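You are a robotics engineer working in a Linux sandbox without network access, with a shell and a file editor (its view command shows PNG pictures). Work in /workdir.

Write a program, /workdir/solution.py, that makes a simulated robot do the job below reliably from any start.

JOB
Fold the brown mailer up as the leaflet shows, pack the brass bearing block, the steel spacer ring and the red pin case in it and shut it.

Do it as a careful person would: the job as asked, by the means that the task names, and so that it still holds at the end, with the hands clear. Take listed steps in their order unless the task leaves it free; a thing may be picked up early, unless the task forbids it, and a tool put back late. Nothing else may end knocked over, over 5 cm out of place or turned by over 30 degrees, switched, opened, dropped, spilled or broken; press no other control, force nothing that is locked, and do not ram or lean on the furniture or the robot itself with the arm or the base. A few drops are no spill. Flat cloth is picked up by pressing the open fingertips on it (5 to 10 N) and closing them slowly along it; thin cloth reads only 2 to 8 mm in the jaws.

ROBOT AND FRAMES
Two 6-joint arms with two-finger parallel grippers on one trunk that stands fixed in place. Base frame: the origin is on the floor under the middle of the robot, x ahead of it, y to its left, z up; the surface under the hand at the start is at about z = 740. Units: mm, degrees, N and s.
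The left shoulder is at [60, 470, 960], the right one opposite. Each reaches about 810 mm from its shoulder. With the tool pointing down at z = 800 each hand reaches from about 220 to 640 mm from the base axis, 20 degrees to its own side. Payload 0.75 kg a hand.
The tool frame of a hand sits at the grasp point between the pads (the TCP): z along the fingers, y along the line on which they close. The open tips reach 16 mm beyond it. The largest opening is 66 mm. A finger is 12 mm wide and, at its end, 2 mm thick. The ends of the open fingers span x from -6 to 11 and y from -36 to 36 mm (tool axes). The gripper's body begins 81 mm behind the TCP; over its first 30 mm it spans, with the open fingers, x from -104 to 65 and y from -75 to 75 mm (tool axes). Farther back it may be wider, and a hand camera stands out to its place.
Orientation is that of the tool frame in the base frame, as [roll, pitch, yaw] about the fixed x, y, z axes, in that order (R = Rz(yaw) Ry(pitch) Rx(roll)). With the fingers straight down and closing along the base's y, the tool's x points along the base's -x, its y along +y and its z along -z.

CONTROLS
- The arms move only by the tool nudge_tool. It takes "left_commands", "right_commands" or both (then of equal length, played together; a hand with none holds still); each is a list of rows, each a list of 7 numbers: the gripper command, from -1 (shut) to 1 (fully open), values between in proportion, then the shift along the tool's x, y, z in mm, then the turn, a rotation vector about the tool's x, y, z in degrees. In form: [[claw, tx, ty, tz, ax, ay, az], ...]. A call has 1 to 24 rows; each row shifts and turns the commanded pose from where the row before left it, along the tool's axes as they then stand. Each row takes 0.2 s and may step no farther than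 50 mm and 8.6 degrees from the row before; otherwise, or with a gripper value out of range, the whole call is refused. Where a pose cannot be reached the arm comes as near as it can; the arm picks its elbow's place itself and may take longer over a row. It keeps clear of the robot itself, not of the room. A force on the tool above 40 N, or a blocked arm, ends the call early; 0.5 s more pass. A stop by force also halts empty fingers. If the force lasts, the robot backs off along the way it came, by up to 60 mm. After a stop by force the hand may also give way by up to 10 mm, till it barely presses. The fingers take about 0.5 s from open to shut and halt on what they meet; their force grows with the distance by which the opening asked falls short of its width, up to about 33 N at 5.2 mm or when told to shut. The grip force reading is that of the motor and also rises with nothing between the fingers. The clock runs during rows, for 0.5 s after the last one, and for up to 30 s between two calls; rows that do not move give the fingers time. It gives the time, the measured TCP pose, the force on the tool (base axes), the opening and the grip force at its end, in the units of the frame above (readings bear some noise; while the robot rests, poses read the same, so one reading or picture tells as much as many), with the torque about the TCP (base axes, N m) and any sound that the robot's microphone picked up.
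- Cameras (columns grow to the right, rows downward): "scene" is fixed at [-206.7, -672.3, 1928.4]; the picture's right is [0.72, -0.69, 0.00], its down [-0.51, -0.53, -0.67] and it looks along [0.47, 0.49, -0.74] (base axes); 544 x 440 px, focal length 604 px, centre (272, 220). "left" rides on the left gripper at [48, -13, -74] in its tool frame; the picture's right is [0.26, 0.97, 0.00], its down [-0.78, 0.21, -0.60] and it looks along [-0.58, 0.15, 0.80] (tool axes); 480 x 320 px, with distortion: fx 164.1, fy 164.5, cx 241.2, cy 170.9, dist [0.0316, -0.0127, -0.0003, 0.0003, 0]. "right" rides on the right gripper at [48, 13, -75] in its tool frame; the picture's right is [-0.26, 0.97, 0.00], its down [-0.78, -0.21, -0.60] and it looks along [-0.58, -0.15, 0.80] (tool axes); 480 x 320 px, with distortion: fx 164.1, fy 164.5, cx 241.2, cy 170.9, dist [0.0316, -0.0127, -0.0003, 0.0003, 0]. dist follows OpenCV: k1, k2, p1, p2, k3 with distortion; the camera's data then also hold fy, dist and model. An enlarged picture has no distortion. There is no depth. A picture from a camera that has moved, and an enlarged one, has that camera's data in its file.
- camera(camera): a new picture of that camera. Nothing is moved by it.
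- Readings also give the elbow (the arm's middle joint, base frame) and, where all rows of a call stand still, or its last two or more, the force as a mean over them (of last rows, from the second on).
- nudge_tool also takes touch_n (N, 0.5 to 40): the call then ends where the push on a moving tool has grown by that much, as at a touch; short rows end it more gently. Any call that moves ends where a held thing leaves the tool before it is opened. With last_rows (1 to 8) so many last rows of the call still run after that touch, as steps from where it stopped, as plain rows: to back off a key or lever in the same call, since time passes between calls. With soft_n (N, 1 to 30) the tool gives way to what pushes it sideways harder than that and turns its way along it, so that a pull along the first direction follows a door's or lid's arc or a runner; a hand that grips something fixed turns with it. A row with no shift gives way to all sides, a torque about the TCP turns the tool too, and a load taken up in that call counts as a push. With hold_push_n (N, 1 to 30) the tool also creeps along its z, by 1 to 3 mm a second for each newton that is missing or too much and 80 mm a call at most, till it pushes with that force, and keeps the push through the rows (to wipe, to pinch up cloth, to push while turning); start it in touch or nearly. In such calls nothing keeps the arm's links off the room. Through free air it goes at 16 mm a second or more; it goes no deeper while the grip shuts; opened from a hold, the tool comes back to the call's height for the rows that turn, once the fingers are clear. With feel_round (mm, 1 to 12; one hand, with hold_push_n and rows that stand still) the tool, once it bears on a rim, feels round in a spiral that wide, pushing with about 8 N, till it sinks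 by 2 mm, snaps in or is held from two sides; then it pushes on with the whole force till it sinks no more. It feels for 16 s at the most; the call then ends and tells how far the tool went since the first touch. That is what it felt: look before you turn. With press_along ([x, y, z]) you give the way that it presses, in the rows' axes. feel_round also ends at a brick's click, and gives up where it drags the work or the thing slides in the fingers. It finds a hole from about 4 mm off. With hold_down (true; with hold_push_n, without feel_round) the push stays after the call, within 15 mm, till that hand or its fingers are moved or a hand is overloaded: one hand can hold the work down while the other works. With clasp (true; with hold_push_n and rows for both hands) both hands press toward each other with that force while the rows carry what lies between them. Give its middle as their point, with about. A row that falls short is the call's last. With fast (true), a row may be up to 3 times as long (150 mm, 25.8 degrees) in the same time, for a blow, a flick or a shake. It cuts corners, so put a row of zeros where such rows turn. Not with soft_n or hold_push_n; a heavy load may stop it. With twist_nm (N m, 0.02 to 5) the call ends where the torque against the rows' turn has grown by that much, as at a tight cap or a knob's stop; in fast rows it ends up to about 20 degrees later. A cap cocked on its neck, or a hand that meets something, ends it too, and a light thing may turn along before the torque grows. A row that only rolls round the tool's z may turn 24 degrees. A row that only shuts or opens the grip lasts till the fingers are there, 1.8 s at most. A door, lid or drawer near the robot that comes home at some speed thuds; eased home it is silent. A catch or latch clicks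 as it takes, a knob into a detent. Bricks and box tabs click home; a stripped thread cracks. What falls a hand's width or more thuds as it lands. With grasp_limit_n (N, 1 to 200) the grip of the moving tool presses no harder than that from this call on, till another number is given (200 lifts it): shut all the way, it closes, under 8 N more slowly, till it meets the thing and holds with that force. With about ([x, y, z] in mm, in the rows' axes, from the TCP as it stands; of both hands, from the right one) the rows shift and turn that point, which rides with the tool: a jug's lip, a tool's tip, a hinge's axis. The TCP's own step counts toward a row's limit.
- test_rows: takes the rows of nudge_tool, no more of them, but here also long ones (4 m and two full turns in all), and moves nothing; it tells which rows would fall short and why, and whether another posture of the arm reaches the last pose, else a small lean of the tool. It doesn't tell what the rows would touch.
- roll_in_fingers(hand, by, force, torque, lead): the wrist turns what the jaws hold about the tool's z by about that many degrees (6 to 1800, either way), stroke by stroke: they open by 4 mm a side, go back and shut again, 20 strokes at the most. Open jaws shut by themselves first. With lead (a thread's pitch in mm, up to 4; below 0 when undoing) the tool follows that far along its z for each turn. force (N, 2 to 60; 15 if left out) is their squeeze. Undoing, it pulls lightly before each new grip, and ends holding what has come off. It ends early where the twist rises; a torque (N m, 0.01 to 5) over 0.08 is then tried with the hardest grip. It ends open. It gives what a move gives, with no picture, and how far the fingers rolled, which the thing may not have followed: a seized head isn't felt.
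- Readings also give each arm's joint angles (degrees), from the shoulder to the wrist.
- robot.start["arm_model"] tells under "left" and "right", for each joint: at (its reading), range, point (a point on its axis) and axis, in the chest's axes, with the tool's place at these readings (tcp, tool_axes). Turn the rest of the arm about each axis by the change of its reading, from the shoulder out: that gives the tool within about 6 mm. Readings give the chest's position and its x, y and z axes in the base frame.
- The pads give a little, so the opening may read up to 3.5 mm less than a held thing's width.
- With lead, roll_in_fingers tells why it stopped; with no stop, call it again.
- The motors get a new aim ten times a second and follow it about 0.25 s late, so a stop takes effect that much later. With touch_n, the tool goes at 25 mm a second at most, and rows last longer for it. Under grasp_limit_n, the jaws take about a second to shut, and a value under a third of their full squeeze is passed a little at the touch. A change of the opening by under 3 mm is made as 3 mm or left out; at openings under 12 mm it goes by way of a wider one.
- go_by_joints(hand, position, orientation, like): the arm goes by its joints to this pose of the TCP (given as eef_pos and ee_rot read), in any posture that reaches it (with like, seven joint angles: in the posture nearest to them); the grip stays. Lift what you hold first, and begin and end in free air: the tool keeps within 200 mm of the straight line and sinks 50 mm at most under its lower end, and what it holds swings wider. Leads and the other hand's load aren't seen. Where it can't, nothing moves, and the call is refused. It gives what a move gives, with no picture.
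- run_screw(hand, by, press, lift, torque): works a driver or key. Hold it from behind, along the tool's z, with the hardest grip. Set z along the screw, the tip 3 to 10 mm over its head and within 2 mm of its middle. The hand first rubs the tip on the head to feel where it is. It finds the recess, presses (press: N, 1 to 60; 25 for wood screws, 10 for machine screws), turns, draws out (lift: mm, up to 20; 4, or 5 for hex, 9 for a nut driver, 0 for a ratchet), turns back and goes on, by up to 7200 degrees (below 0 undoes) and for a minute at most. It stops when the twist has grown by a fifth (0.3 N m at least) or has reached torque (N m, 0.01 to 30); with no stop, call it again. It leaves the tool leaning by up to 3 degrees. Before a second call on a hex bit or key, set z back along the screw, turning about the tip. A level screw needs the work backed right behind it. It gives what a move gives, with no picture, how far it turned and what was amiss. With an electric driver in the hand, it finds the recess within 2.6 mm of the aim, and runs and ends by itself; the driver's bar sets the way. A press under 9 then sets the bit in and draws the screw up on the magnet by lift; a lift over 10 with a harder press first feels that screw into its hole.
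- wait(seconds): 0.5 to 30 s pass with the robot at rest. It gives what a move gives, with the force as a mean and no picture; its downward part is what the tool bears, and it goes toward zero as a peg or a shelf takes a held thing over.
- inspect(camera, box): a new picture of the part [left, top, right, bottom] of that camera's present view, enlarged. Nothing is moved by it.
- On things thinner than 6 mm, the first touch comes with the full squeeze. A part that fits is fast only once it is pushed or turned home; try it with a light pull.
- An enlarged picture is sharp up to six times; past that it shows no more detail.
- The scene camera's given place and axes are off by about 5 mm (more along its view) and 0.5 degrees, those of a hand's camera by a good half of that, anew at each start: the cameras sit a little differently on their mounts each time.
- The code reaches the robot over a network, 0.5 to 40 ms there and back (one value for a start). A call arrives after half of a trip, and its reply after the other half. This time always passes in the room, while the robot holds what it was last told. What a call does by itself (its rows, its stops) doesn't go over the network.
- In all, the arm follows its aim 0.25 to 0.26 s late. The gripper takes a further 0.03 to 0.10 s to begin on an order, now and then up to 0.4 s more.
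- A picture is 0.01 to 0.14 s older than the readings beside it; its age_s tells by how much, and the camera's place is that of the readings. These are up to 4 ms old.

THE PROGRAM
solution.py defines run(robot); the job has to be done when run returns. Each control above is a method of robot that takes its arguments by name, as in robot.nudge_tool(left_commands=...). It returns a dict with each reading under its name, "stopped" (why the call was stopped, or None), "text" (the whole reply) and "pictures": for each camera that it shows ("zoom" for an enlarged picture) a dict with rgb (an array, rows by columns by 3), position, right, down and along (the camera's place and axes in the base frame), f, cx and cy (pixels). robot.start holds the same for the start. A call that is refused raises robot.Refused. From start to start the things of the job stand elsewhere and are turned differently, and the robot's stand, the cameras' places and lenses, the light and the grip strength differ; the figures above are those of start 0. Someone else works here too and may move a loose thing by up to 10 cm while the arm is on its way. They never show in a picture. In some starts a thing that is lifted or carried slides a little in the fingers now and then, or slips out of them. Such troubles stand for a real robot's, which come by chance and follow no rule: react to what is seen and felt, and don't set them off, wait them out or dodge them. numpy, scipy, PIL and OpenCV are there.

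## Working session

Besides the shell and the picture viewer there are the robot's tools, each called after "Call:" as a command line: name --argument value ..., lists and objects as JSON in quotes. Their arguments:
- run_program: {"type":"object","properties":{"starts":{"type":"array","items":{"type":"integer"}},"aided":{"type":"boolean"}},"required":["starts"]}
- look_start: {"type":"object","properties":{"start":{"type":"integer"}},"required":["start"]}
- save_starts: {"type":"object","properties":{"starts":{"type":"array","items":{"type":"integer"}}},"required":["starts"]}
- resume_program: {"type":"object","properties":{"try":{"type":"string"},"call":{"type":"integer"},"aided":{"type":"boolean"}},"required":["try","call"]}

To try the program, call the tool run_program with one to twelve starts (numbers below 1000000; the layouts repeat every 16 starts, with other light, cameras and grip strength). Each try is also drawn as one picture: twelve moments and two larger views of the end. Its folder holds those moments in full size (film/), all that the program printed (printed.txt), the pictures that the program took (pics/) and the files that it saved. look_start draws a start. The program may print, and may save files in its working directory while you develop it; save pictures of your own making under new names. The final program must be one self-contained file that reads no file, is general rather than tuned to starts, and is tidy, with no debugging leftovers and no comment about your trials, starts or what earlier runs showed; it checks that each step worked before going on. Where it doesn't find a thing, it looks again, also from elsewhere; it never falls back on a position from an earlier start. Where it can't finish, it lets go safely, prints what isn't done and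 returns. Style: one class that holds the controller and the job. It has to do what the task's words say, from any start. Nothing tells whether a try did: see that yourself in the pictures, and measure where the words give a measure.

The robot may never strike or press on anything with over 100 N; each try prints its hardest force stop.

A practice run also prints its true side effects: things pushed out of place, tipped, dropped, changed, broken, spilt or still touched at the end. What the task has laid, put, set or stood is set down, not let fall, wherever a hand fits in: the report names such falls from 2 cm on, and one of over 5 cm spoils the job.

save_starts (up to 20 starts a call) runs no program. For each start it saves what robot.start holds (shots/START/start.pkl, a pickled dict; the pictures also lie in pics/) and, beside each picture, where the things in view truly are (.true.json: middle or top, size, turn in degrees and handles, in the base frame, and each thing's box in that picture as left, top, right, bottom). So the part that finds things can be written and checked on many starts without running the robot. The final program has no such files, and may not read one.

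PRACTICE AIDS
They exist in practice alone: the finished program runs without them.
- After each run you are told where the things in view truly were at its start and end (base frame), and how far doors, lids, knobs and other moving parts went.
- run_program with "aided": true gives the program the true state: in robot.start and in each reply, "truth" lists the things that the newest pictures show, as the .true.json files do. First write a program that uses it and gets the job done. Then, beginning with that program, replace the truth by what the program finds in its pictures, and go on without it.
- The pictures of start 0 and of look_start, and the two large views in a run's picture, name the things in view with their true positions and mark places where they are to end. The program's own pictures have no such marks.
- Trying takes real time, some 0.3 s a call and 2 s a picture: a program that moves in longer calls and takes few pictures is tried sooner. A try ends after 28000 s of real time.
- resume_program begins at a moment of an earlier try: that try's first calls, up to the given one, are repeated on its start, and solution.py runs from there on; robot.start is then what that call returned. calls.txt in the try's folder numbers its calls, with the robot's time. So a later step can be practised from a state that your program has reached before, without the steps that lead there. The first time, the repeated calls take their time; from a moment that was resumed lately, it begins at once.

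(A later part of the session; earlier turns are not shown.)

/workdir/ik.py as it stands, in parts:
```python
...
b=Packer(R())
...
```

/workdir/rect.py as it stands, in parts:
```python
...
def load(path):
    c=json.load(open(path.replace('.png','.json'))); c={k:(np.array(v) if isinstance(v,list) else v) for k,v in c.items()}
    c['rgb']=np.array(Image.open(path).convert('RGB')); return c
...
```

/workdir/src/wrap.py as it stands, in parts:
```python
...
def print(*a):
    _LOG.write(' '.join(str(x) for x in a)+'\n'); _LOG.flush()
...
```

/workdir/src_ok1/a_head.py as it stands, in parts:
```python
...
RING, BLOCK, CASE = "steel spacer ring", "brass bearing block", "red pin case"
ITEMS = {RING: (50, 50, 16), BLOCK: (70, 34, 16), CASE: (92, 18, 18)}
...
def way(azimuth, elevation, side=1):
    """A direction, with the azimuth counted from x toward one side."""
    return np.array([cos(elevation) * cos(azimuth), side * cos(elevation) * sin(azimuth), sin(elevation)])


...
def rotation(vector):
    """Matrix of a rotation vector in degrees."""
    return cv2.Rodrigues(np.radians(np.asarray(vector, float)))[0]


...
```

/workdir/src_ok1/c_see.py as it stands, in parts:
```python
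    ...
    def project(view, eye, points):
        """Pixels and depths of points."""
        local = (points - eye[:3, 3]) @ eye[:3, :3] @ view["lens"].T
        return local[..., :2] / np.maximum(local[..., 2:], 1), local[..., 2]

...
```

```bash
cd /workdir; cat src/e_pack.py src/f_lid.py src/wrap.py build.py last.sh
```

```text
    # --------------------------------------------------------------- packing

    def on_item(self, place, lean, tilt=0, height=0):
        """The pose that grips an item at a place; the wrist leans back along the item and tilts to its side."""
        x, y, yaw = place
        return (frame(rotation(yaw * Z), (x, y, TABLE + 5 + height)) @ turn(X, tilt) @ turn(Y, -lean)
                @ frame(np.diag([1.0, -1, -1])))

    def reaches(self, hand, *poses):
        """Whether the arm reaches poses with some room left in its joints."""
        try:
            found = np.array([self.posture(hand, pose) for pose in poses])
        except Trouble:
            return False
        low, high = self.arm[hand]["range"].T
        return np.minimum(found - low, high - found).min() > 5 and found[:, 4].min() > 15 and np.ptp(found, axis=0).max() < 60

    def choose_grip(self, hand, name):
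        """The reachable way of gripping an item that is nearest to the one for packing: its turn, lean and tilt."""
        x, y, yaw = self.items[name]
        turns = range(0, 360, 20) if name == RING else (0, 180)
        ways = [(spin, lean, tilt) for spin in turns for lean in (LEAN, 0, -16, 30, -30, 37, -37)
                for tilt in ((0,) if name == RING else (0, 10, -10, 20, -20))]
        for spin, lean, tilt in sorted(ways, key=lambda w: abs(w[1] - LEAN) / 2 + abs(w[1]) / 3 + 5 * abs(w[2]) - cos(yaw + w[0] + 50 * SIDE[hand])):
            if self.reaches(hand, *(self.on_item((x, y, yaw + spin), lean, tilt, height) for height in (0, HOVER))):
                return spin, lean, tilt
        raise Trouble(f"the {name} is out of reach")

    def pick(self, hand, name):
        """Find an item and take it up; gives the grip's lean and tilt."""
        for _ in range(6):
            spin, lean, tilt = self.choose_grip(hand, name)
            planned = self.items[name] + (0, 0, spin)
            hover = self.on_item(planned, lean, tilt, HOVER)
            self.travel({hand: frame(origin=50 * Z) @ hover}, {hand: 66})
            self.move({hand: hover})
            self.locate(name, hand)
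            place = self.items[name].copy()
            place[2] = planned[2] if name == RING else planned[2] + (place[2] - planned[2] + 90) % 180 - 90
            if np.abs(place - planned).max() > 20:
                self.let_go(hand, height=50)
                continue
            self.move({hand: self.on_item(place, lean, tilt, 24)})
            self.settle(hand, within=1.5)
            self.move({hand: self.on_item(place, lean, tilt, 0.6 * abs(tilt))}, mm=12)
            self.show('down', hand)
            self.move({}, {hand: 0}, rest=3, grasp_limit_n=200)
            self.move({hand: self.on_item(place, lean, tilt, 22)}, mm=16)
            self.show('lifted', hand)
            if self.holds(hand, name):
                return lean, tilt
            self.move({hand: self.on_item(place, lean, tilt, 4)}, mm=16)
            self.move({hand: [self.aim[hand]] * 3 + [hover]}, {hand: 66})
            self.locate(name, hand)
            self.let_go(hand, height=50)
        raise Trouble(f"the {name} could not be picked up")

    def holds(self, hand, name):
        return -6 < self.now[hand + "_grip_width"] - ITEMS[name][1] < 6

    def put(self, hand, name, place, lean, tilt, floor, opening, above):
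        """Set a held item down and leave it; tells whether it was still in the hand."""
        self.move({hand: self.on_item(place, lean, tilt, floor + 12)}, mm=24)
        self.move({hand: self.on_item(place, lean, tilt, floor - 1 + 0.3 * abs(tilt))}, mm=6)
        self.show('set', hand)
        held = self.holds(hand, name)
        self.move({}, {hand: opening}, rest=1)
        self.move({hand: self.on_item(place, lean, tilt, above)})
        self.items[name] = np.array(place, float)
        return held

    def park(self, hand, name, lean, tilt):
        """Set a held item down at the table's side, turned so that it can be packed from there."""
        others = [self.items[other][:2] for other in ITEMS if other != name]
        spots = [np.array([x, SIDE[hand] * 435]) for x in (470, 380, 550, 320)]
        spot = max(spots, key=lambda spot: min(120, *(np.linalg.norm(spot - other) for other in others)))
        place = min(([*spot, flip - 40 * SIDE[hand]] for flip in (0, 180)),
                    key=lambda place: abs(self.posture(hand, self.on_item(place, lean, tilt, 22))[5] - self.goal[hand][5]))
        self.travel({hand: self.on_item(place, lean, tilt, 32)})
        return self.put(hand, name, place, lean, tilt, 0, 66, HOVER)

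    def pack(self, name, x, y):
        """Put an item on the mailer's floor."""
        hand = "left" if self.items[name][1] > self.shape["y"] else "right"
        for _ in range(5):
            lean, tilt = self.pick(hand, name)
            if (lean, tilt) != (LEAN, 0):
                self.park(hand, name, lean, tilt)
                continue
            def over(x, y, height):
                return self.on_item([*carry(self.box, (x, y, 0))[:2], self.shape["yaw"]], LEAN, 0, height)

            s, place = SIDE[hand], [*carry(self.box, (x, y, 0))[:2], self.shape["yaw"]]
            self.move({hand: self.shifted(hand, s * Y * max(0, 340 - s * (self.aim[hand][1, 3] - self.shape["y"])))})
            self.travel({hand: over(x - 10, 330 * s, 30)})
            self.move({hand: [over(x - 14, 250 * s, 40), over(x - 14, 180 * s, 96), over(x - 14, y, 96), over(x, y, 96)]})
            self.settle(hand, within=2)
            self.show('over', hand)
            held = self.put(hand, name, place, lean, 0, CARD, ITEMS[name][1] + 9, 100)
            self.show('out', hand)
            self.locate(name, hand)
            self.move({hand: [over(x - 14, y, 110), over(x - 14, 300 * s, 110)]}, mm=42)
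            if held:
                return
        raise Trouble(f"the {name} is not packed")

    # -------------------------------------------------------------------- lid

    def on_tuck(self, hand, angle, y=72):
        """The pose in which a hand pinches the tuck from the side, with the tuck at an angle."""
        bent = folded("tuck", self.shape["back"], self.shape["lid"], angle)
        return self.pose(hand, (308, y, CARD / 2), 90, 0, -90, self.box @ bent)

    def bend_tuck(self, hand):
        """Crease the tuck, no farther than square: what is left of its spring will keep the lid shut."""
        self.reach({hand: self.on_tuck(hand, self.shape["tuck"], 180)}, 40)
        self.move({hand: self.on_tuck(hand, self.shape["tuck"])}, mm=24)
        self.move({}, {hand: 0}, rest=3, grasp_limit_n=200)
        self.peek('scene'); self.show('pinch', hand)
        self.move({hand: [self.on_tuck(hand, angle) for angle in np.linspace(self.shape["tuck"], 108, 6)]}, rest=5)
        self.peek('scene'); self.show('bent', hand)
        self.move({hand: [self.on_tuck(hand, angle) for angle in (90, 70, 52)]})
        self.move({}, {hand: 40}, rest=1)
        self.move({hand: self.on_tuck(hand, 52, 180)})
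        self.shape["tuck"] = 50
        self.peek('scene'); self.show('left', hand)

    def bend_wing(self, hand):
        """Crease a wing: pinch it from above and turn the hand about the crease."""
        def pinch(angle, back=0):
            bent = folded(hand + " wing", self.shape["back"], self.shape["lid"], angle)
            return self.pose(hand, (226, 144, CARD / 2), 35, 0, 90, self.box @ bent) @ frame(origin=-back * Z)

        start = self.shape[hand + " wing"]
        self.reach({hand: pinch(start, 55)}, 36)
        self.move({hand: pinch(start)}, mm=20)
        self.move({}, {hand: 0}, rest=3, grasp_limit_n=200)
        self.peek('scene'); self.show('pinch', hand)
        self.move({hand: [pinch(angle) for angle in np.linspace(start, 110, 8)]}, degrees=5, rest=10)
        self.peek('scene'); self.show('bent', hand)
        self.move({hand: [pinch(angle) for angle in (95, 75, 56)]}, degrees=5)
        self.move({}, {hand: 30}, rest=1)
        self.move({hand: pinch(56, 60)})
        self.shape[hand + " wing"] = 55
        self.peek('scene'); self.show('left', hand)

    def enter_wings(self):
        """Push both wings past square with one finger of each hand, and lower the lid with the other till they are inside."""
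        def pose(hand, lid, x, y, z, tilt, opening):
            rear = self.pose(hand, (x, y, z), 80, -tilt, -90, self.box @ folded("lid", self.shape["back"], lid))
            return rear @ frame(origin=opening / 2 * np.sign(rear[:3, 1] @ self.box[:3, :3] @ (-1, 0, -1)) * Y)

        def follow(*steps):
            self.move({hand: [pose(hand, *step) for step in steps] for hand in HANDS},
                      dict.fromkeys(HANDS, [step[-1] for step in steps]), mm=11)

        lid = self.shape["lid"]
        self.reach({hand: pose(hand, lid, 232, 194, -37, 0, 60) for hand in HANDS}, 60)
        follow((lid, 232, 147, -39, 0, 60), (lid, 232, 124, -25, 0, 60), (lid, 232, 99, -15, 0, 58), (lid, 232, 78, -2, 0, 43))
        self.peek('scene'); self.show('wings', *HANDS)
        follow(*[(angle, 232, 78, 0, 0, 42) for angle in np.linspace(lid, 48, 5)[1:]])
        self.peek('scene'); self.show('down', *HANDS)
        follow((51, 238, 78, 0, 20, 42), (55, 244, 80, 0, 38, 42), (63, 244, 80, 0, 38, 42), (71, 244, 80, 0, 38, 42))
        self.peek('scene'); self.show('down', *HANDS)
        self.snap()
        self.call("wait", seconds=4)
        follow((55, 244, 80, 0, 38, 42), (40, 244, 84, 0, 38, 42), (35, 244, 150, -40, 38, 42))
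        self.shape.update({"lid": 38, "left wing": 88, "right wing": 88})

    def shut_lid(self):
        """With one hand bearing on a side wall, let the other steer the tuck behind the front wall and press the lid home."""
        def fingers(point, finger, elevation, opening):
            pose = self.pose("left", point, 180, elevation, -90)
            return pose @ frame(origin=finger * opening / 2 * np.sign(pose[2, 1]) * Y)

        def on_tuck(lid, tuck, radius, elevation, opening):
            return fingers(carry(folded("tuck", 90, lid, tuck), (268.8 + radius, 25, -1)), 1, elevation, opening)

        def on_top(lid, off=1):
            return fingers(carry(folded("lid", 90, lid), (240, 25, -off)), -1, 62, 66)

        def on_wall(z, y=103):
            return self.pose("right", (-58, y, z), 96, 30, 90)

        lid = self.shape["lid"]
        self.reach({"right": on_wall(100, 140), "left": frame(origin=20 * Z) @ on_tuck(lid, 25, 48, 62, 66)}, 66)
        self.move({"right": [on_wall(100), on_wall(79)]}, {"right": 0}, mm=12)
        self.move({"right": on_wall(75)}, pushes={"right": -11 * Z})
        self.peek('scene'); self.show('hold', 'right')
        for steps in ([(lid, 30, 48, 64, 66), ((lid + 44) / 2, 55, 48, 68, 66), (44, 75, 48, 70, 66)], [(45, 95, 48, 68, 66), (46, 114, 48, 64, 56)],
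                      [(53, 114, 46, 57, 50), (60, 113, 43, 50, 48), (68, 111, 36, 46, 46)]):
            self.move({"left": [on_tuck(*step) for step in steps]}, {"left": [step[4] for step in steps]}, mm=7)
            self.peek('scene'); self.show('tuck', 'left')
            self.snap(150)
        self.move({"right": [on_wall(78), on_wall(100, 140)]})
        self.move({"left": [on_top(lid) for lid in (68, 76, 83, 90)]}, {"left": 66}, mm=8)
        self.peek('scene'); self.show('90', 'left')
        self.move({"left": on_top(91)}, pushes={"left": -5 * Z})
        self.peek('scene'); self.show('press', 'left')
        self.call("wait", seconds=10)
        self.move({"left": [on_top(90), on_top(90, 70)]})
        self.shape.update(lid=88, tuck=92)

import pickle, sys, traceback
TRUTH=True
np.set_printoptions(precision=1,suppress=True,linewidth=250)
_LOG=open('log.txt','w') if not REPLICA else sys.stdout
def print(*a):
    _LOG.write(' '.join(str(x) for x in a)+'\n'); _LOG.flush()
TRUE={'front wall':'front','back wall':'back','lid':'lid','tuck flap':'tuck'}
SHORT={'front':'F','back':'B','lid':'lid','tuck':'tk'}
for _s in HANDS:
    for _n,_m,_k in (('outer wall','outer','O'),('wall top','top','T'),('inner wall','inner','I'),('front ear','front ear','fe'),('back ear','back ear','be'),('lid wing','wing','w')):
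        TRUE[_s+' '+_n]=_s+' '+_m; SHORT[_s+' '+_m]=_s[0]+_k
class Dev(Packer):
    VERB=1; clicks=0
    def __init__(s,robot):
        key=(round(robot.start.get('time',-1),1),)+tuple(np.round(robot.start.get('left_eef_pos',[0])))
        s.marks={}; s.views=[]
        if STATES:
            k=min(STATES,key=lambda k:np.abs(np.array(k[1:])-key[1:]).sum()+abs(k[0]-key[0])); s.__dict__.update(pickle.loads(STATES[k])); s.robot=robot; s.now=robot.start
            s.overview['rgb']=np.zeros(s.overview['rgb'],np.uint8)
            if 'push' not in s.__dict__: s.push={h:np.zeros(3) for h in HANDS}; s.strain={h:np.zeros(6) for h in HANDS}
        else:
            s.n=0; s.true={}; s.things={}; s.tch={}; s.tilt=0; s.miss=0; s.stage='start'; super().__init__(robot); s.note(robot.start)
    def note(s,r):
        for k,v in r.get('touched',{}).items():
            if '_fing' not in k[0] or k[1].startswith(('left_','right_')):
                if s.__dict__.setdefault('hits',{}).get(k,-9)<s.n-4: print('   HIT',s.n,s.caller(),k,round(v,1))
                s.hits[k]=s.n
            else: s.tch[k]=max(v,s.tch.get(k,0))
        for t in r.get('truth') or []:
            n=t['name']
            if n=='brown mailer': s.true.update(x=t['centre'][0],y=t['centre'][1],yaw=(t['yaw']+90+180)%360-180); s.tilt=t['tilt']; s.lift=t['centre'][2]-741.4
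            elif n.startswith('brown mailer ') and 'now' in t: s.true[TRUE[n[13:]]]=t['now']
            elif 'centre' in t:
                o=s.things.get(n); s.things[n]=t
                if o and n in ITEMS and np.linalg.norm(np.subtract(o['centre'],t['centre']))>12 and s.VERB: print('   MOVED',s.n,n[:5],o['centre'],t['centre'],t['yaw'],t['tilt'])
        if r.get('stopped'): print('STOPPED',r['stopped'][:150])
        if s.VERB>2 and 'left_eef_pos' in r: print('TEXT',{k:v for k,v in r.items() if not k.startswith(('left_','right_','truth','pictures','chest','text'))},r['text'][:r['text'].find('left_eef_pos')][:600])
        for k in r:
            if not k.startswith(('left_','right_','truth','pictures','chest','text','time','stopped','touched','arm_model','taken')) and 'times;' not in k and 'joints allow' not in k: print('   NOTE',s.n,k,str(r[k])[:150])
    def caller(s): return '>'.join(f'{f.name}:{f.lineno}' for f in traceback.extract_stack()[:-3] if f.name not in ('<module>','run','runsim','experiment','move','call','note'))
    def note_miss(s,hand,miss): s.miss=max(s.miss,miss)
    def call(s,c,**a):
        r=super().call(c,**a); s.n+=1; s.note(r); return r
    def mark(s,name):
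        s.call('wait',seconds=.5); s.stage=name
        if REPLICA: print('MARK',name,s.n); return
        d={k:v for k,v in s.__dict__.items() if k not in ('robot','marks','now','views')}; d['overview']=dict(d['overview'],rgb=d['overview']['rgb'].shape)
        s.marks[name]=(s.n,(round(s.now['time'],1),)+tuple(float(v) for v in np.round(s.now['left_eef_pos'])),pickle.dumps(d)); pickle.dump(s.marks,open('marks.pkl','wb')); print('MARK',name,s.n,'t',s.now['time'])
    def fmt(s,d,every=False):
        old=s.__dict__.setdefault('shown',{}); ks=[k for k in HINGES if abs(d.get(k,0)-(0 if every else old.get(k,0)))>1.5]; old.update({k:d.get(k,0) for k in ks})
        return ' '.join(f'{SHORT[k]}{d[k]:.0f}' for k in ks)
    def show(s,tag,*hands):
        o=f'{s.n:3d} {tag:9s}'; B=np.linalg.inv(s.box)
        for h in hands:
            p=carry(B,s.where(h)[:3,3]); o+=f" {h[0]}{p.round().astype(int)} e{p-carry(B,s.aim[h][:3,3])} f{np.round(B[:3,:3]@s.now[h+'_contact_force']).astype(int)} g{s.now[h+'_grip_width']:.0f}".replace('  ',' ').replace('[ ','[')
            if s.VERB>1: o+=f" q{s.read_angles(h).round().astype(int)}".replace('  ',' ').replace('  ',' ').replace('[ ','[')
        if 'x' in s.true:
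            c=carry(B,[s.true['x'],s.true['y'],0]); o+=f" box({c[0]:.0f},{c[1]:.0f},{s.true['yaw']-s.shape['yaw']:.0f})"+(f' tilt{s.tilt:.0f}' if s.tilt>1.5 else '')+' '+s.fmt(s.true,tag=='all')
        if s.miss>1: o+=f' MISS{s.miss:.0f}'
        if s.tch and s.VERB>1: o+='\n        '+' '.join(f"{k[0][0]}{k[0][k[0].find('_'):]}>{k[1]}:{v:.1f}" for k,v in s.tch.items())
        s.tch={}; s.miss=0; print(o)
    def snap(s,half=200,at=(0,0,40)):
        if not REPLICA: s.view('scene',carry(s.box,at),half)
    def peek(s,*cams):
        if not REPLICA:
            for c in cams: s.call('camera',camera=c)
    def fit_mailer(s,views,**k):
        d=super().fit_mailer(views,**k)
        print(f'{s.n:3d} fit',' '.join(f"{SHORT.get(n,n)} {s.shape[n]:.0f}({s.shape[n]-s.true.get(n,np.nan):+.0f}~{d[n]:.0f})" for n in d)); return d
    def true_item(s,n): t=s.things[n]; return np.array([*t['centre'][:2],t['yaw']],float)
    def keep(s,view,tag):
        s.kept=s.__dict__.get('kept',0)+1
        pickle.dump(dict(tag=tag,camera=view['camera'],lens=view['lens'],rgb=view['rgb'],eye=s.eye(view),cast=s.cast[view['camera']],things=s.things,true=s.true),open(f'view{s.n:03d}.pkl','wb'))
    if TRUTH:
        def locate(s,name,hand=None):
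            if hand: s.keep(s.view(hand),name)
            s.items[name]=s.true_item(name); t=s.things[name]; print('   item',name,carry(np.linalg.inv(s.box),t['centre']),t['centre'],t['yaw'],t['tilt'])
    if REPLICA:
        def survey(s):
            s.shape.update(s.true)
            for h in HANDS: s.swing(h,s.standby(h))
        def glance(s,*a,**k): s.shape.update(s.true); return {n:.1 for n in s.shape}
        def look(s,*a,**k):
            s.retire(*HANDS); s.shape.update(s.true); return {n:.1 for n in s.shape}
def run(robot):
    b=Dev(robot)
    try: experiment(b)
    except Exception: print(traceback.format_exc()[-900:])
    print('time',b.now['time'])
    return b if REPLICA else None
import sys,pickle,glob
PARTS=sorted(glob.glob('src/[a-y]_*.py'))
def source(exp,states=None,replica=False):
    return ''.join(open(p).read() for p in PARTS)+f'\nSTATES={states!r}\nREPLICA={replica}\n'+open('src/wrap.py').read()+open(exp).read()
if __name__=='__main__':
    st={}
    for a in sys.argv[2:]:
        r,m=a.split(':')
        for d in sorted(glob.glob(f'runs/{r}*')):
            M=pickle.load(open(d+'/marks.pkl','rb'))
            if m in M: n,k,blob=M[m]; st[k]=blob; print(d[5:],'call',n)
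    open('solution.py','w').write(source(sys.argv[1],st or None))
n=$(ls runs | sort | tail -1 | cut -c1-3)
for d in runs/${n}_*; do echo "== $d"; cat $d/log.txt $d/printed.txt | cut -c1-240 | tail -${3:-200}; done
python3 sheet.py pics/a.png ${1:-3} $(for d in runs/${n}_*; do ls $d/pics/*.png | grep -v /000_ | tail -${2:-9}; done) 2>/dev/null
```

```bash
cd /workdir; cat dev/x3.py dev/x4.py dev/x5.py; ls dev runs; cat t.py ik.py
```

```text
def experiment(b):
    b.peek('scene')
    if b.stage<'B' or b.stage=='start': b.raise_back(); b.show('done',*HANDS); b.look(back=8,lid=5); b.mark('B')
    if b.stage<'D': b.raise_front(); b.look(front=8,back=4); b.mark('D')
    if b.stage<'E':
      for h in ('right','left'):
        b.clamp_front(OTHER[h],x=450,y=0,yaw=0); b.glance(h,front=4)
        for e in ('front','back'): b.fold_ear(h,e); b.show('done')
        if h=='right': b.unclamp('left'); b.retire('left')
        b.retire(h); b.glance(h,front=5,back=5,**{h+' front ear':10,h+' back ear':10})
      b.mark('E')
    if b.stage<'F': b.raise_side('left'); b.glance('left',**{'left outer':10,'left top':8}); b.mark('F')
    if b.stage<'G':
        b.bend_side('left'); b.unclamp('right'); b.retire('right'); b.glance('right',back=5,front=4); b.show('all'); b.clamp_lid('right'); b.mark('G')
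    if b.stage<'H':
        b.close_side('left'); b.unclamp_lid('right'); b.retire('right'); b.glance('right',back=5,front=5); b.show('all'); b.mark('H')
    if b.stage<'I':
        b.raise_side('right'); b.glance('right',**{'right outer':10,'right top':8}); b.bend_side('right'); b.close_side('right')
        for h in HANDS: b.unclamp(h)
        b.look(back=5,front=5); b.show('all'); b.mark('I')
def experiment(b):
    b.peek('scene'); b.VERB=1
    if b.stage<'M':
        for h in HANDS: b.bend_wing(h); b.retire(h); b.glance(*HANDS,lid=4,**{h+' wing':10})
        b.mark('M')
    if b.stage<'N':
        b.enter_wings(); b.look(lid=16,tuck=8); b.show('all'); b.mark('N')
    b.shut_lid(); b.look(lid=30); b.show('all'); b.snap(130); b.call('wait',seconds=10); b.peek('scene'); b.show('all'); b.mark('O')
def experiment(b):
    b.VERB=1
    v=b.view
    def view(c,*a):
        r=v(c,*a)
        if c!='scene' and not b.items: b.views.append((r,dict(b.things),b.n))
        return r
    b.view=view
    b.survey(); b.show('all'); print('offs',b.offset,b.tip)
    b.retire(*HANDS)
    for h in HANDS: b.keep(v('scene',(480,SIDE[h]*330,740),250),'search'); b.keep(v(h),'search')
    for n in ITEMS: b.items[n]=b.true_item(n)
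    for r,t,n in b.views: pickle.dump(dict(tag='survey',camera=r['camera'],lens=r['lens'],rgb=r['rgb'],eye=b.eye(r),cast=b.cast[r['camera']],things=b.things,true=b.true),open(f'view{n:03d}.pkl','wb'))
    for n in ITEMS:
        h='left' if b.items[n][1]>0 else 'right'
        if abs(b.items[n][1])<395:
            g=b.pick(h,n); print(n,g,b.park(h,n,*g)); b.locate(n,h); b.let_go(h,height=60)
    b.look(); b.slide(285,0,0); b.look(); b.mark('A')
dev:
base.py
e1.py
e2.py
x1.py
x2.py
x3.py
x4.py
x5.py

runs:
002_start0
003_start3
004_start3
005_start14
006_start14
007_start14
008_start14
009_start14
010_start14
011_start14
011_start21
011_start43
012_start0
012_start2
012_start3
013_start2
014_start2
015_start0
016_start0
017_start0
018_start0
019_start0
020_start0
021_start0
022_start0
023_start0
024_start0
025_start0
026_start0
027_start0
028_start0
029_start0
030_start0
031_start0
032_start0
033_start0
034_start0
035_start0
036_start0
037_start0
038_start0
039_start0
040_start0
041_start0
042_start0
043_start0
044_start0
045_start0
046_start0
047_start0
048_start0
049_start17
049_start26
049_start28
049_start31
049_start36
049_start45
049_start54
049_start56
from ik import *
b.shape.update(x=440,y=-5,yaw=1,back=90,lid=30)
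def rec(f,*a):
    P={h:[] for h in HANDS}
    def mv(paths,*a,**k):
        for h,p in paths.items(): P[h]+=list(np.reshape(p,(-1,4,4))); b.aim[h]=P[h][-1]
    b.move=mv; b.reach=mv; b.show=b.peek=b.snap=b.call=lambda *a,**k:0
    f(*a)
    for h in HANDS:
        if P[h]:
            q=b.posture(h,P[h][0]); Q=[q]; worst=0
            for p0,p in zip(P[h],P[h][1:]):
                for k in range(1,5): q,m=b.solve(h,blend(p0,p,k/4),q); Q.append(q); worst=max(worst,m)
            Q=np.array(Q); print(f.__name__,h,Q.min(0).round(),Q.max(0).round(),'miss',round(worst,1),'jump',np.abs(np.diff(Q,axis=0)).max().round())
rec(b.shut_lid); b.shape['lid']=0; rec(b.bend_wing,'right'); rec(b.enter_wings)
"""dev: joint angles along pose lists"""
import pickle,numpy as np
from build import source
open('/tmp/none.py','w').write('')
g={}; exec(compile(source('/tmp/none.py',None,True),'src','exec'),g); globals().update({k:v for k,v in g.items() if k!='print' and not k.startswith('__')})
class R: start=pickle.load(open('shots/0/start.pkl','rb'))
b=Packer(R())
def first(hand,pose):
    heading=np.degrees(np.arctan2(abs(pose[1,3]-b.arm[hand]['points'][0,1]),pose[0,3]))
    f=[b.solve(hand,pose,np.array([heading,20,100,t,55,r])) for t in (0,70,-70) for r in (-100,0,100)]
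    return min(f,key=lambda a:(a[1]>1)*1000+abs(a[0][3])+.3*abs(a[0][5])+500*(a[0][4]<0))[0]
def trace(hand,poses,tag=''):
    q=first(hand,b.standby(hand)); last=b.standby(hand); print('--',tag,hand,q.round())
    for P in poses:
        worst=0;jump=0
        for k in range(1,13):
            q0=q; q,m=b.solve(hand,blend(last,P,k/12),q); worst=max(worst,m); jump=max(jump,np.abs(q-q0).max())
        last=P; print('  ',P[:3,3].round(),q.round(),f'MISS{worst:.0f}' if worst>1 else '',f'jump{jump:.0f}' if jump>15 else '')
```

```bash
cd /workdir; cat > an11.py <<'E'
import pickle,glob,numpy as np,cv2
for d in sorted(glob.glob('runs/049*')):
    print(d,[ (f[-7:-4],(v:=pickle.load(open(f,'rb')))['tag'][:5],v['camera'][0]) for f in sorted(glob.glob(d+'/view*.pkl')) if pickle.load(open(f,'rb'))['tag']!='survey'])
v=pickle.load(open(sorted(glob.glob('runs/049_start17/view*.pkl'))[-1],'rb'))
for k,t in v['things'].items(): print(k,t)
ims=[]
for d in sorted(glob.glob('runs/049*'))[:4]:
    vs=[pickle.load(open(f,'rb')) for f in sorted(glob.glob(d+'/view*.pkl'))]
    vs=[v for v in vs if v['tag']!='survey']
    row=[cv2.resize(v['rgb'],(400,280)) for v in [vs[0],vs[2]]+vs[4:6]]
    while len(row)<4: row.append(row[0]*0)
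    ims.append(np.hstack(row))
cv2.imwrite('pics/a.png',np.vstack(ims)[...,::-1]); print(vs[0]['rgb'].shape)
E
python3 an11.py
```

```text
runs/049_start17 [('023', 'searc', 's'), ('024', 'searc', 'l'), ('025', 'searc', 's'), ('026', 'searc', 'r'), ('030', 'steel', 'l'), ('040', 'steel', 'l'), ('044', 'brass', 'r'), ('054', 'brass', 'r'), ('058', 'red p', 'l'), ('068', 'red p', 'l')]
runs/049_start26 [('023', 'searc', 's'), ('024', 'searc', 'l'), ('025', 'searc', 's'), ('026', 'searc', 'r'), ('030', 'steel', 'l'), ('042', 'steel', 'l'), ('046', 'brass', 'r'), ('057', 'brass', 'r'), ('061', 'red p', 'l'), ('074', 'red p', 'l')]
runs/049_start28 [('023', 'searc', 's'), ('024', 'searc', 'l'), ('025', 'searc', 's'), ('026', 'searc', 'r'), ('030', 'steel', 'l'), ('038', 'steel', 'l'), ('043', 'steel', 'l'), ('056', 'steel', 'l'), ('061', 'brass', 'r'), ('071', 'brass', 'r'), ('075', 'red p', 'l'), ('088', 'red p', 'l')]
runs/049_start31 [('023', 'searc', 's'), ('024', 'searc', 'l'), ('025', 'searc', 's'), ('026', 'searc', 'r'), ('030', 'steel', 'l'), ('043', 'steel', 'l'), ('048', 'brass', 'r'), ('059', 'brass', 'r'), ('064', 'red p', 'l'), ('075', 'red p', 'l')]
runs/049_start36 [('023', 'searc', 's'), ('024', 'searc', 'l'), ('025', 'searc', 's'), ('026', 'searc', 'r'), ('030', 'steel', 'l'), ('040', 'steel', 'l'), ('045', 'brass', 'r'), ('055', 'brass', 'r')]
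runs/049_start45 [('023', 'searc', 's'), ('024', 'searc', 'l'), ('025', 'searc', 's'), ('026', 'searc', 'r'), ('030', 'steel', 'l'), ('043', 'steel', 'l'), ('047', 'brass', 'r'), ('060', 'brass', 'r'), ('064', 'red p', 'l'), ('076', 'red p', 'l')]
runs/049_start54 [('023', 'searc', 's'), ('024', 'searc', 'l'), ('025', 'searc', 's'), ('026', 'searc', 'r'), ('030', 'steel', 'l'), ('040', 'steel', 'l'), ('045', 'brass', 'r'), ('057', 'brass', 'r'), ('061', 'red p', 'l'), ('070', 'red p', 'l'), ('074', 'red p', 'l'), ('087', 'red p', 'l')]
runs/049_start56 [('023', 'searc', 's'), ('024', 'searc', 'l'), ('025', 'searc', 's'), ('026', 'searc', 'r'), ('030', 'steel', 'l'), ('043', 'steel', 'l'), ('048', 'brass', 'r'), ('059', 'brass', 'r')]
brass bearing block {'name': 'brass bearing block', 'centre': [469.0, -439.0, 748.0], 'size': [70.0, 34.0, 16.0], 'yaw': 39.0, 'tilt': 0, 'foot_top_z': [740.0, 756.0]}
steel spacer ring {'name': 'steel spacer ring', 'centre': [471.0, 437.0, 748.0], 'size': [50.0, 50.0, 16.0], 'yaw': 141.0, 'tilt': 0, 'foot_top_z': [740.0, 756.0]}
red pin case {'name': 'red pin case', 'centre': [322.0, 436.0, 749.0], 'size': [92.0, 18.0, 18.0], 'yaw': -40.0, 'tilt': 0, 'foot_top_z': [740.0, 758.0]}
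(440, 544, 3)
```

View /workdir/pics/a.png

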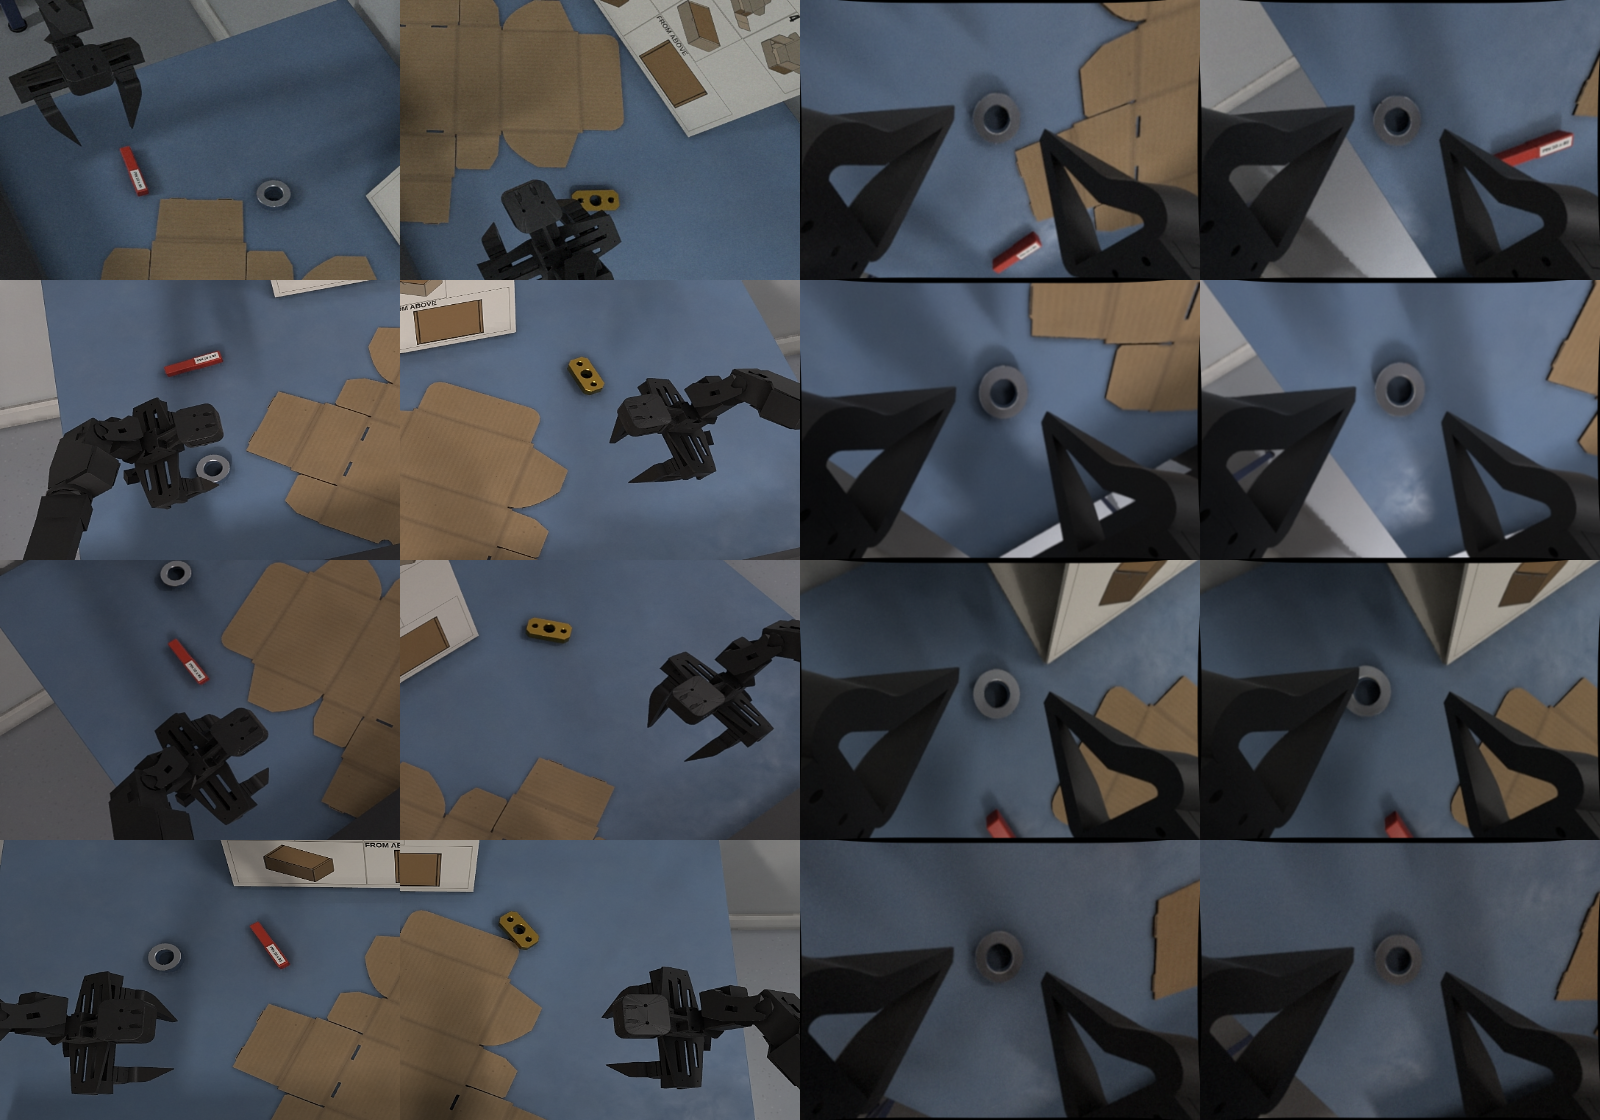

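```bash
cd /workdir; cat > an11.py <<'E'
from ik import *
import glob,cv2
import builtins
np.set_printoptions(precision=2,suppress=True,linewidth=200)
res={}
for f in sorted(glob.glob('runs/04[349]*/view*.pkl')):
    v=pickle.load(open(f,'rb'))
    if 'things' not in v or v['tag']=='survey': continue
    L=np.log(cv2.GaussianBlur(v['rgb'].astype(np.float32),(0,0),.7)+6); hue=L[...,0]-L[...,2]; lit=L.max(2)>np.log(40)
    w=(hue-v['cast'])/.8; tab=lit&(w<.22)
    if tab.sum()<500: continue
    g=L[...,1]-(L[...,0]+L[...,2])/2; g0=np.median(g[tab]); b0=np.median(L[...,1][tab])
    for n in ITEMS:
        if n not in v['things']: continue
        t=v['things'][n]; 
        if v['tag']!='search' and v['tag']!=n: continue
        if n==RING: P=np.array([19*way(a,0) for a in range(0,360,20)])
        elif n==BLOCK: P=np.array([(x,y,0) for x in range(-25,26,10) for y in (-12,12)])
        else: P=np.array([(x,y,0) for x in range(-40,41,10) for y in (-4,4)])
        P=P@rotation(t['yaw']*Z).T+(*t['centre'][:2],t['foot_top_z'][1])
        px,d=b.project(v,v['eye'],P); px=px.round().astype(int)
        if (px<0).any() or (px>=v['rgb'].shape[1::-1]).any(): continue
        i=(px[:,1],px[:,0])
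        res.setdefault((n,v['camera']=='scene',v['tag']=='search'),[]).append([np.median(w[i]),np.median(g[i])-g0,np.median(L[...,1][i])-b0,np.exp(np.median(L[...,1][i]))])
    card=lit&(w>.77)&(w<1.45)
    if card.sum()>2000: res.setdefault(('card',v['camera']=='scene'),[]).append([np.median(w[card]),np.median(g[card])-g0,np.median(L[...,1][card])-b0,np.exp(np.median(L[...,1][card]))])
for k,r in sorted(res.items(),key=str): r=np.array(r); builtins.print(k,len(r),*[np.percentile(r[:,j],[0,15,50,85,100]) for j in range(4)])
E
python3 an11.py
python3 - <<'E'
import pickle,glob,numpy as np,cv2
ims=[]
for f in sorted(glob.glob('/workdir/runs/04[34]*/view*.pkl'))[-8:]+[f for f in sorted(glob.glob('/workdir/runs/049_start[345]*/view*.pkl')) if pickle.load(open(f,'rb'))['tag'][:3] in('bra','red')][::2][:8]:
    v=pickle.load(open(f,'rb')); ims.append(cv2.resize(v['rgb'],(400,267)))
while len(ims)%4: ims.append(ims[0]*0)
cv2.imwrite('/workdir/pics/a.png',np.vstack([np.hstack(ims[i:i+4]) for i in range(0,len(ims),4)])[...,::-1])
E
```

```text
('brass bearing block', False, False) 18 [0.32 1.42 1.77 1.81 1.86] [0.01 0.22 0.31 0.33 0.34] [-0.4  -0.31 -0.25 -0.15  0.07] [64.18 67.04 76.6  86.75 96.65]
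('brass bearing block', False, True) 9 [0.51 0.57 0.69 0.88 1.61] [0.03 0.04 0.06 0.1  0.24] [-0.16 -0.14  0.02  0.15  0.23] [ 73.32  76.36  86.98 103.69 111.76]
('brass bearing block', True, True) 8 [0.43 1.13 1.7  1.79 1.79] [0.   0.16 0.3  0.32 0.32] [-0.75 -0.14 -0.06  0.08  0.46] [ 50.47  86.65  94.97 105.16 169.07]
('card', False) 57 [0.95 0.97 0.99 1.01 1.03] [0.04 0.05 0.05 0.05 0.06] [-0.57 -0.11  0.06  0.2   0.32] [ 49.33  78.02  90.05 103.07 122.54]
('card', True) 20 [0.96 0.99 1.   1.04 1.06] [0.05 0.05 0.05 0.05 0.05] [-0.34 -0.13 -0.04  0.11  0.16] [ 69.65  74.03  92.59  98.95 108.58]
('red pin case', False, False) 17 [0.8  1.03 1.37 1.68 1.98] [-0.4  -0.38 -0.33 -0.27 -0.14] [-0.74 -0.69 -0.51 -0.27 -0.25] [34.6  36.88 48.64 67.73 70.91]
('red pin case', False, True) 11 [0.43 0.57 0.72 1.3  1.74] [-0.39 -0.29 -0.16 -0.14 -0.08] [-0.43 -0.37 -0.24 -0.12 -0.01] [55.15 58.43 71.3  87.89 89.81]
('red pin case', True, True) 8 [0.48 0.97 1.28 1.76 1.98] [-0.41 -0.38 -0.33 -0.23 -0.01] [-0.86 -0.75 -0.54 -0.46 -0.36] [37.71 40.58 49.09 56.74 66.13]
('steel spacer ring', False, False) 22 [0.16 0.33 0.35 0.37 0.38] [-0.02 -0.01 -0.01 -0.   -0.  ] [-0.34 -0.28 -0.23 -0.1   0.17] [54.37 61.49 67.71 85.68 88.26]
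('steel spacer ring', False, True) 14 [0.21 0.26 0.33 0.37 0.46] [-0.01 -0.01 -0.    0.    0.  ] [-1.22 -0.33 -0.07  0.23  0.36] [ 24.36  70.39  92.49 112.11 117.76]
('steel spacer ring', True, True) 8 [0.36 0.36 0.37 0.38 0.38] [-0.01 -0.01 -0.    0.    0.  ] [-0.36 -0.07  0.11  0.2   0.24] [ 65.98  83.21  93.19 105.02 110.25]
```

View /workdir/pics/a.png

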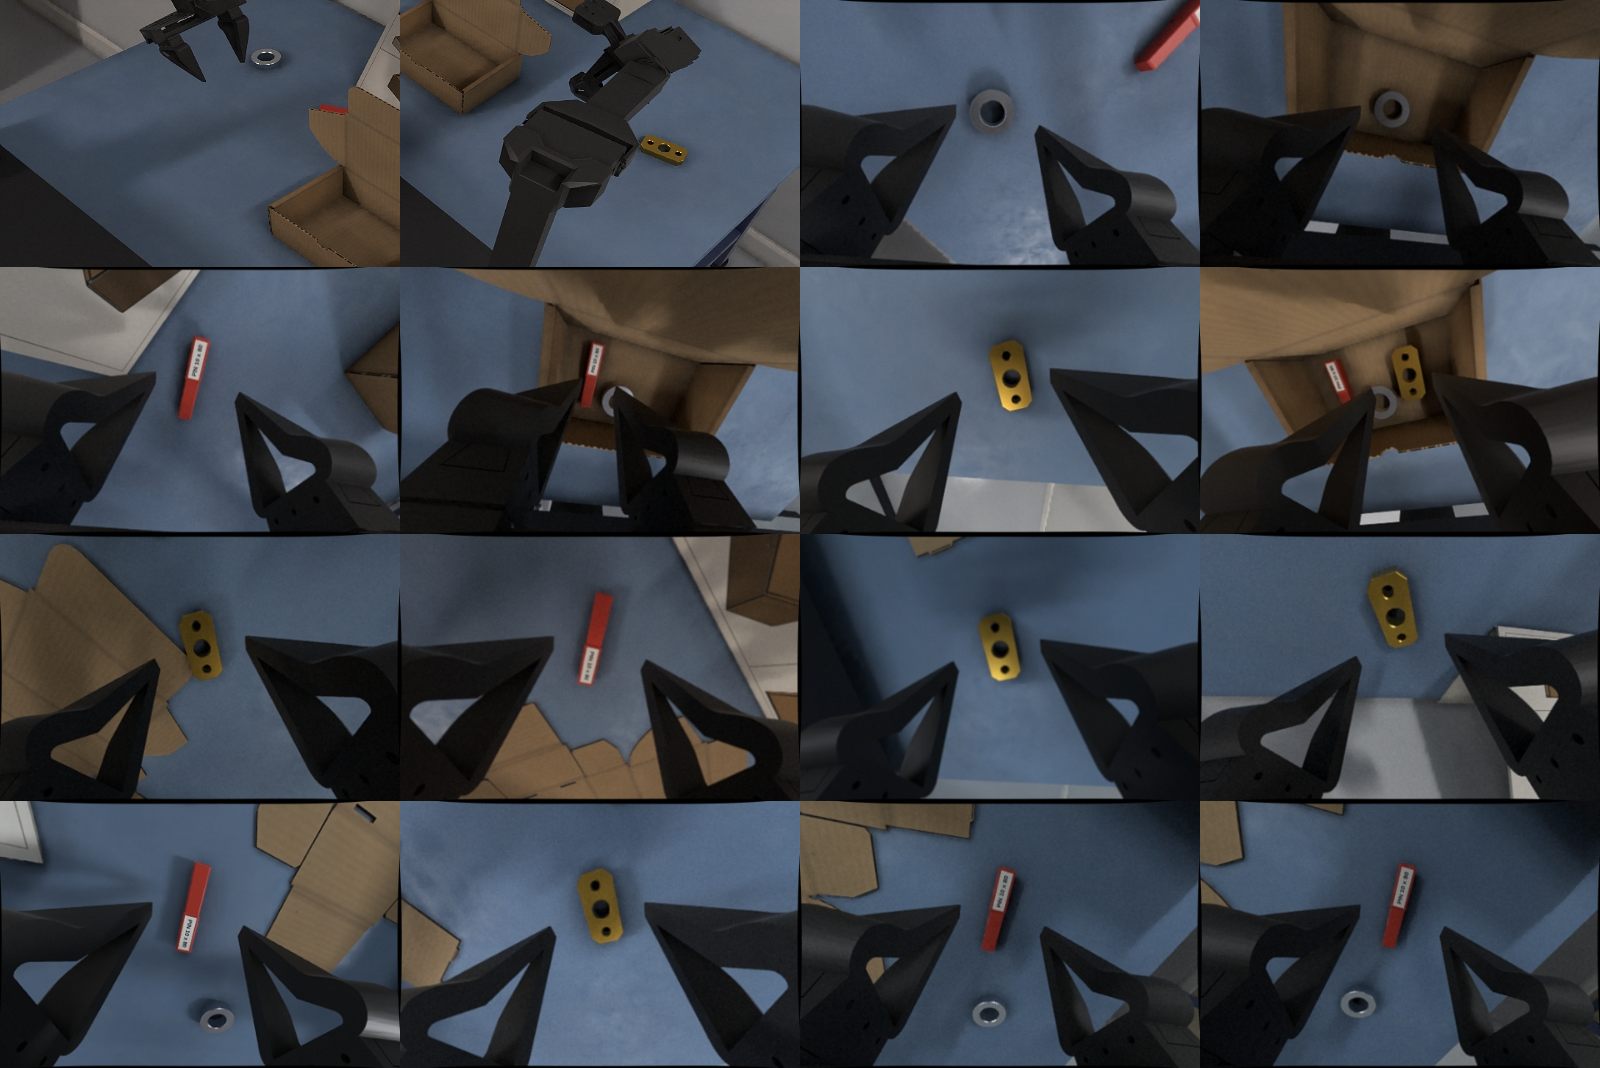

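```bash
cd /workdir; for d in runs/049*; do echo $d; grep -v -e MOVED -e item -e down -e lifted -e set -e offs $d/log.txt | tail -6 | cut -c1-220; done; sed -n 1,200p rs2.py
```

```text
runs/049_start17
                                  ~~~~~~~~~~~~^^^^^^^^^^^^
  File "solution.py", line 233, in posture
    raise Trouble(f"the {hand} arm does not reach {pose[:3, 3].round()}")
<run_path>.Trouble: the left arm does not reach [506.  38. 802.]

time 88.1
runs/049_start26
                                  ~~~~~~~~~~~~^^^^^^^^^^^^
  File "solution.py", line 233, in posture
    raise Trouble(f"the {hand} arm does not reach {pose[:3, 3].round()}")
<run_path>.Trouble: the left arm does not reach [508.  56. 802.]

time 86.6
runs/049_start28
  File "solution.py", line 1158, in mark
    s.marks[name]=(s.n,(round(s.now['time'],1),)+tuple(float(v) for v in np.round(s.now['left_eef_pos'])),pickle.dumps(d)); pickle.dump(s.marks,open('marks.pkl','wb')); print('MARK',name,s.n,'t',s.now['time'])
                                                                                                          ~~~~~~~~~~~~^^^
AttributeError: Can't get local object 'experiment.<locals>.view'

time 142.4
runs/049_start31
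  File "solution.py", line 1158, in mark
    s.marks[name]=(s.n,(round(s.now['time'],1),)+tuple(float(v) for v in np.round(s.now['left_eef_pos'])),pickle.dumps(d)); pickle.dump(s.marks,open('marks.pkl','wb')); print('MARK',name,s.n,'t',s.now['time'])
                                                                                                          ~~~~~~~~~~~~^^^
AttributeError: Can't get local object 'experiment.<locals>.view'

time 116.6
runs/049_start36
  File "solution.py", line 1158, in mark
    s.marks[name]=(s.n,(round(s.now['time'],1),)+tuple(float(v) for v in np.round(s.now['left_eef_pos'])),pickle.dumps(d)); pickle.dump(s.marks,open('marks.pkl','wb')); print('MARK',name,s.n,'t',s.now['time'])
                                                                                                          ~~~~~~~~~~~~^^^
AttributeError: Can't get local object 'experiment.<locals>.view'

time 87.6
runs/049_start45
  File "solution.py", line 1158, in mark
    s.marks[name]=(s.n,(round(s.now['time'],1),)+tuple(float(v) for v in np.round(s.now['left_eef_pos'])),pickle.dumps(d)); pickle.dump(s.marks,open('marks.pkl','wb')); print('MARK',name,s.n,'t',s.now['time'])
                                                                                                          ~~~~~~~~~~~~^^^
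AttributeError: Can't get local object 'experiment.<locals>.view'

time 107.8
runs/049_start54
  File "solution.py", line 1158, in mark
    s.marks[name]=(s.n,(round(s.now['time'],1),)+tuple(float(v) for v in np.round(s.now['left_eef_pos'])),pickle.dumps(d)); pickle.dump(s.marks,open('marks.pkl','wb')); print('MARK',name,s.n,'t',s.now['time'])
                                                                                                          ~~~~~~~~~~~~^^^
AttributeError: Can't get local object 'experiment.<locals>.view'

time 125.0
runs/049_start56
    ~~~~~~~~~^^^^^^^^^^^^^^^^^^^^^^^^^^^^^^^^^^^^^^^^^^^^^^^^^^^^^^^^^^^^^^^^^^^^^^^^^^^^^^^^^^^^^^^
  File "solution.py", line 296, in move
    raise Trouble(f"a move was stopped: {stop}")
<run_path>.Trouble: a move was stopped: row 6 (row 6: joint 6 at its end (1 is at the shoulder); short by 19.0 mm and 1.0 degrees)

time 66.0
"""dev: replica with saved stage states.  rs2.py exp.py [from-mark] [simparams] [filmparams]"""
import sys,time,warnings,pickle,os; warnings.filterwarnings('ignore')
from sim import *
from build import source
KEYS=('top','rest','latched','cmd','qc','gc','aim','gaim','off','ncall','t0')
def save(S,b,name):
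    st=np.zeros(mujoco.mj_stateSize(S.m,mujoco.mjtState.mjSTATE_INTEGRATION)); mujoco.mj_getState(S.m,S.d,st,mujoco.mjtState.mjSTATE_INTEGRATION)
    os.makedirs('st',exist_ok=True)
    pickle.dump((st,{k:getattr(S,k) for k in KEYS},S.m.actuator_forcerange.copy(),{k:v for k,v in b.__dict__.items() if k not in('robot',)}),open(f'st/{name}.pkl','wb'))
def runsim(exp,mark='',start=0,seed=0,keep=True,**par):
    g={}; exec(compile(source(exp,None,True),'src','exec'),g); S=Sim(start,seed,**par); t=time.time()
    Dev=g['Dev']; b=Dev(S); m0=Dev.mark
    if mark:
        st,k,fr,d=pickle.load(open(f'st/{mark}.pkl','rb')); mujoco.mj_setState(S.m,S.d,st,mujoco.mjtState.mjSTATE_INTEGRATION); S.__dict__.update(k); S.m.actuator_forcerange[:]=fr; b.__dict__.update(d); S.crease(); mujoco.mj_forward(S.m,S.d)
    else: b.survey()
    def mk(s,n):
        m0(s,n)
        if keep: save(S,s,n)
    Dev.mark=mk
    try: g['experiment'](b)
    except Exception:
        import traceback; print(traceback.format_exc()[-500:])
    print('sim',round(b.now['time']),'real',round(time.time()-t,1)); return S,b
if __name__=='__main__':
    a=sys.argv+['']*3
    kw=dict(at=(285,0,0),brk=.6)|eval('dict(%s)'%a[3]); fk=eval('dict(%s)'%a[4])
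    S,b=runsim(a[1],a[2],**kw)
    if fk: S.film('pics/f.png',**fk)
```

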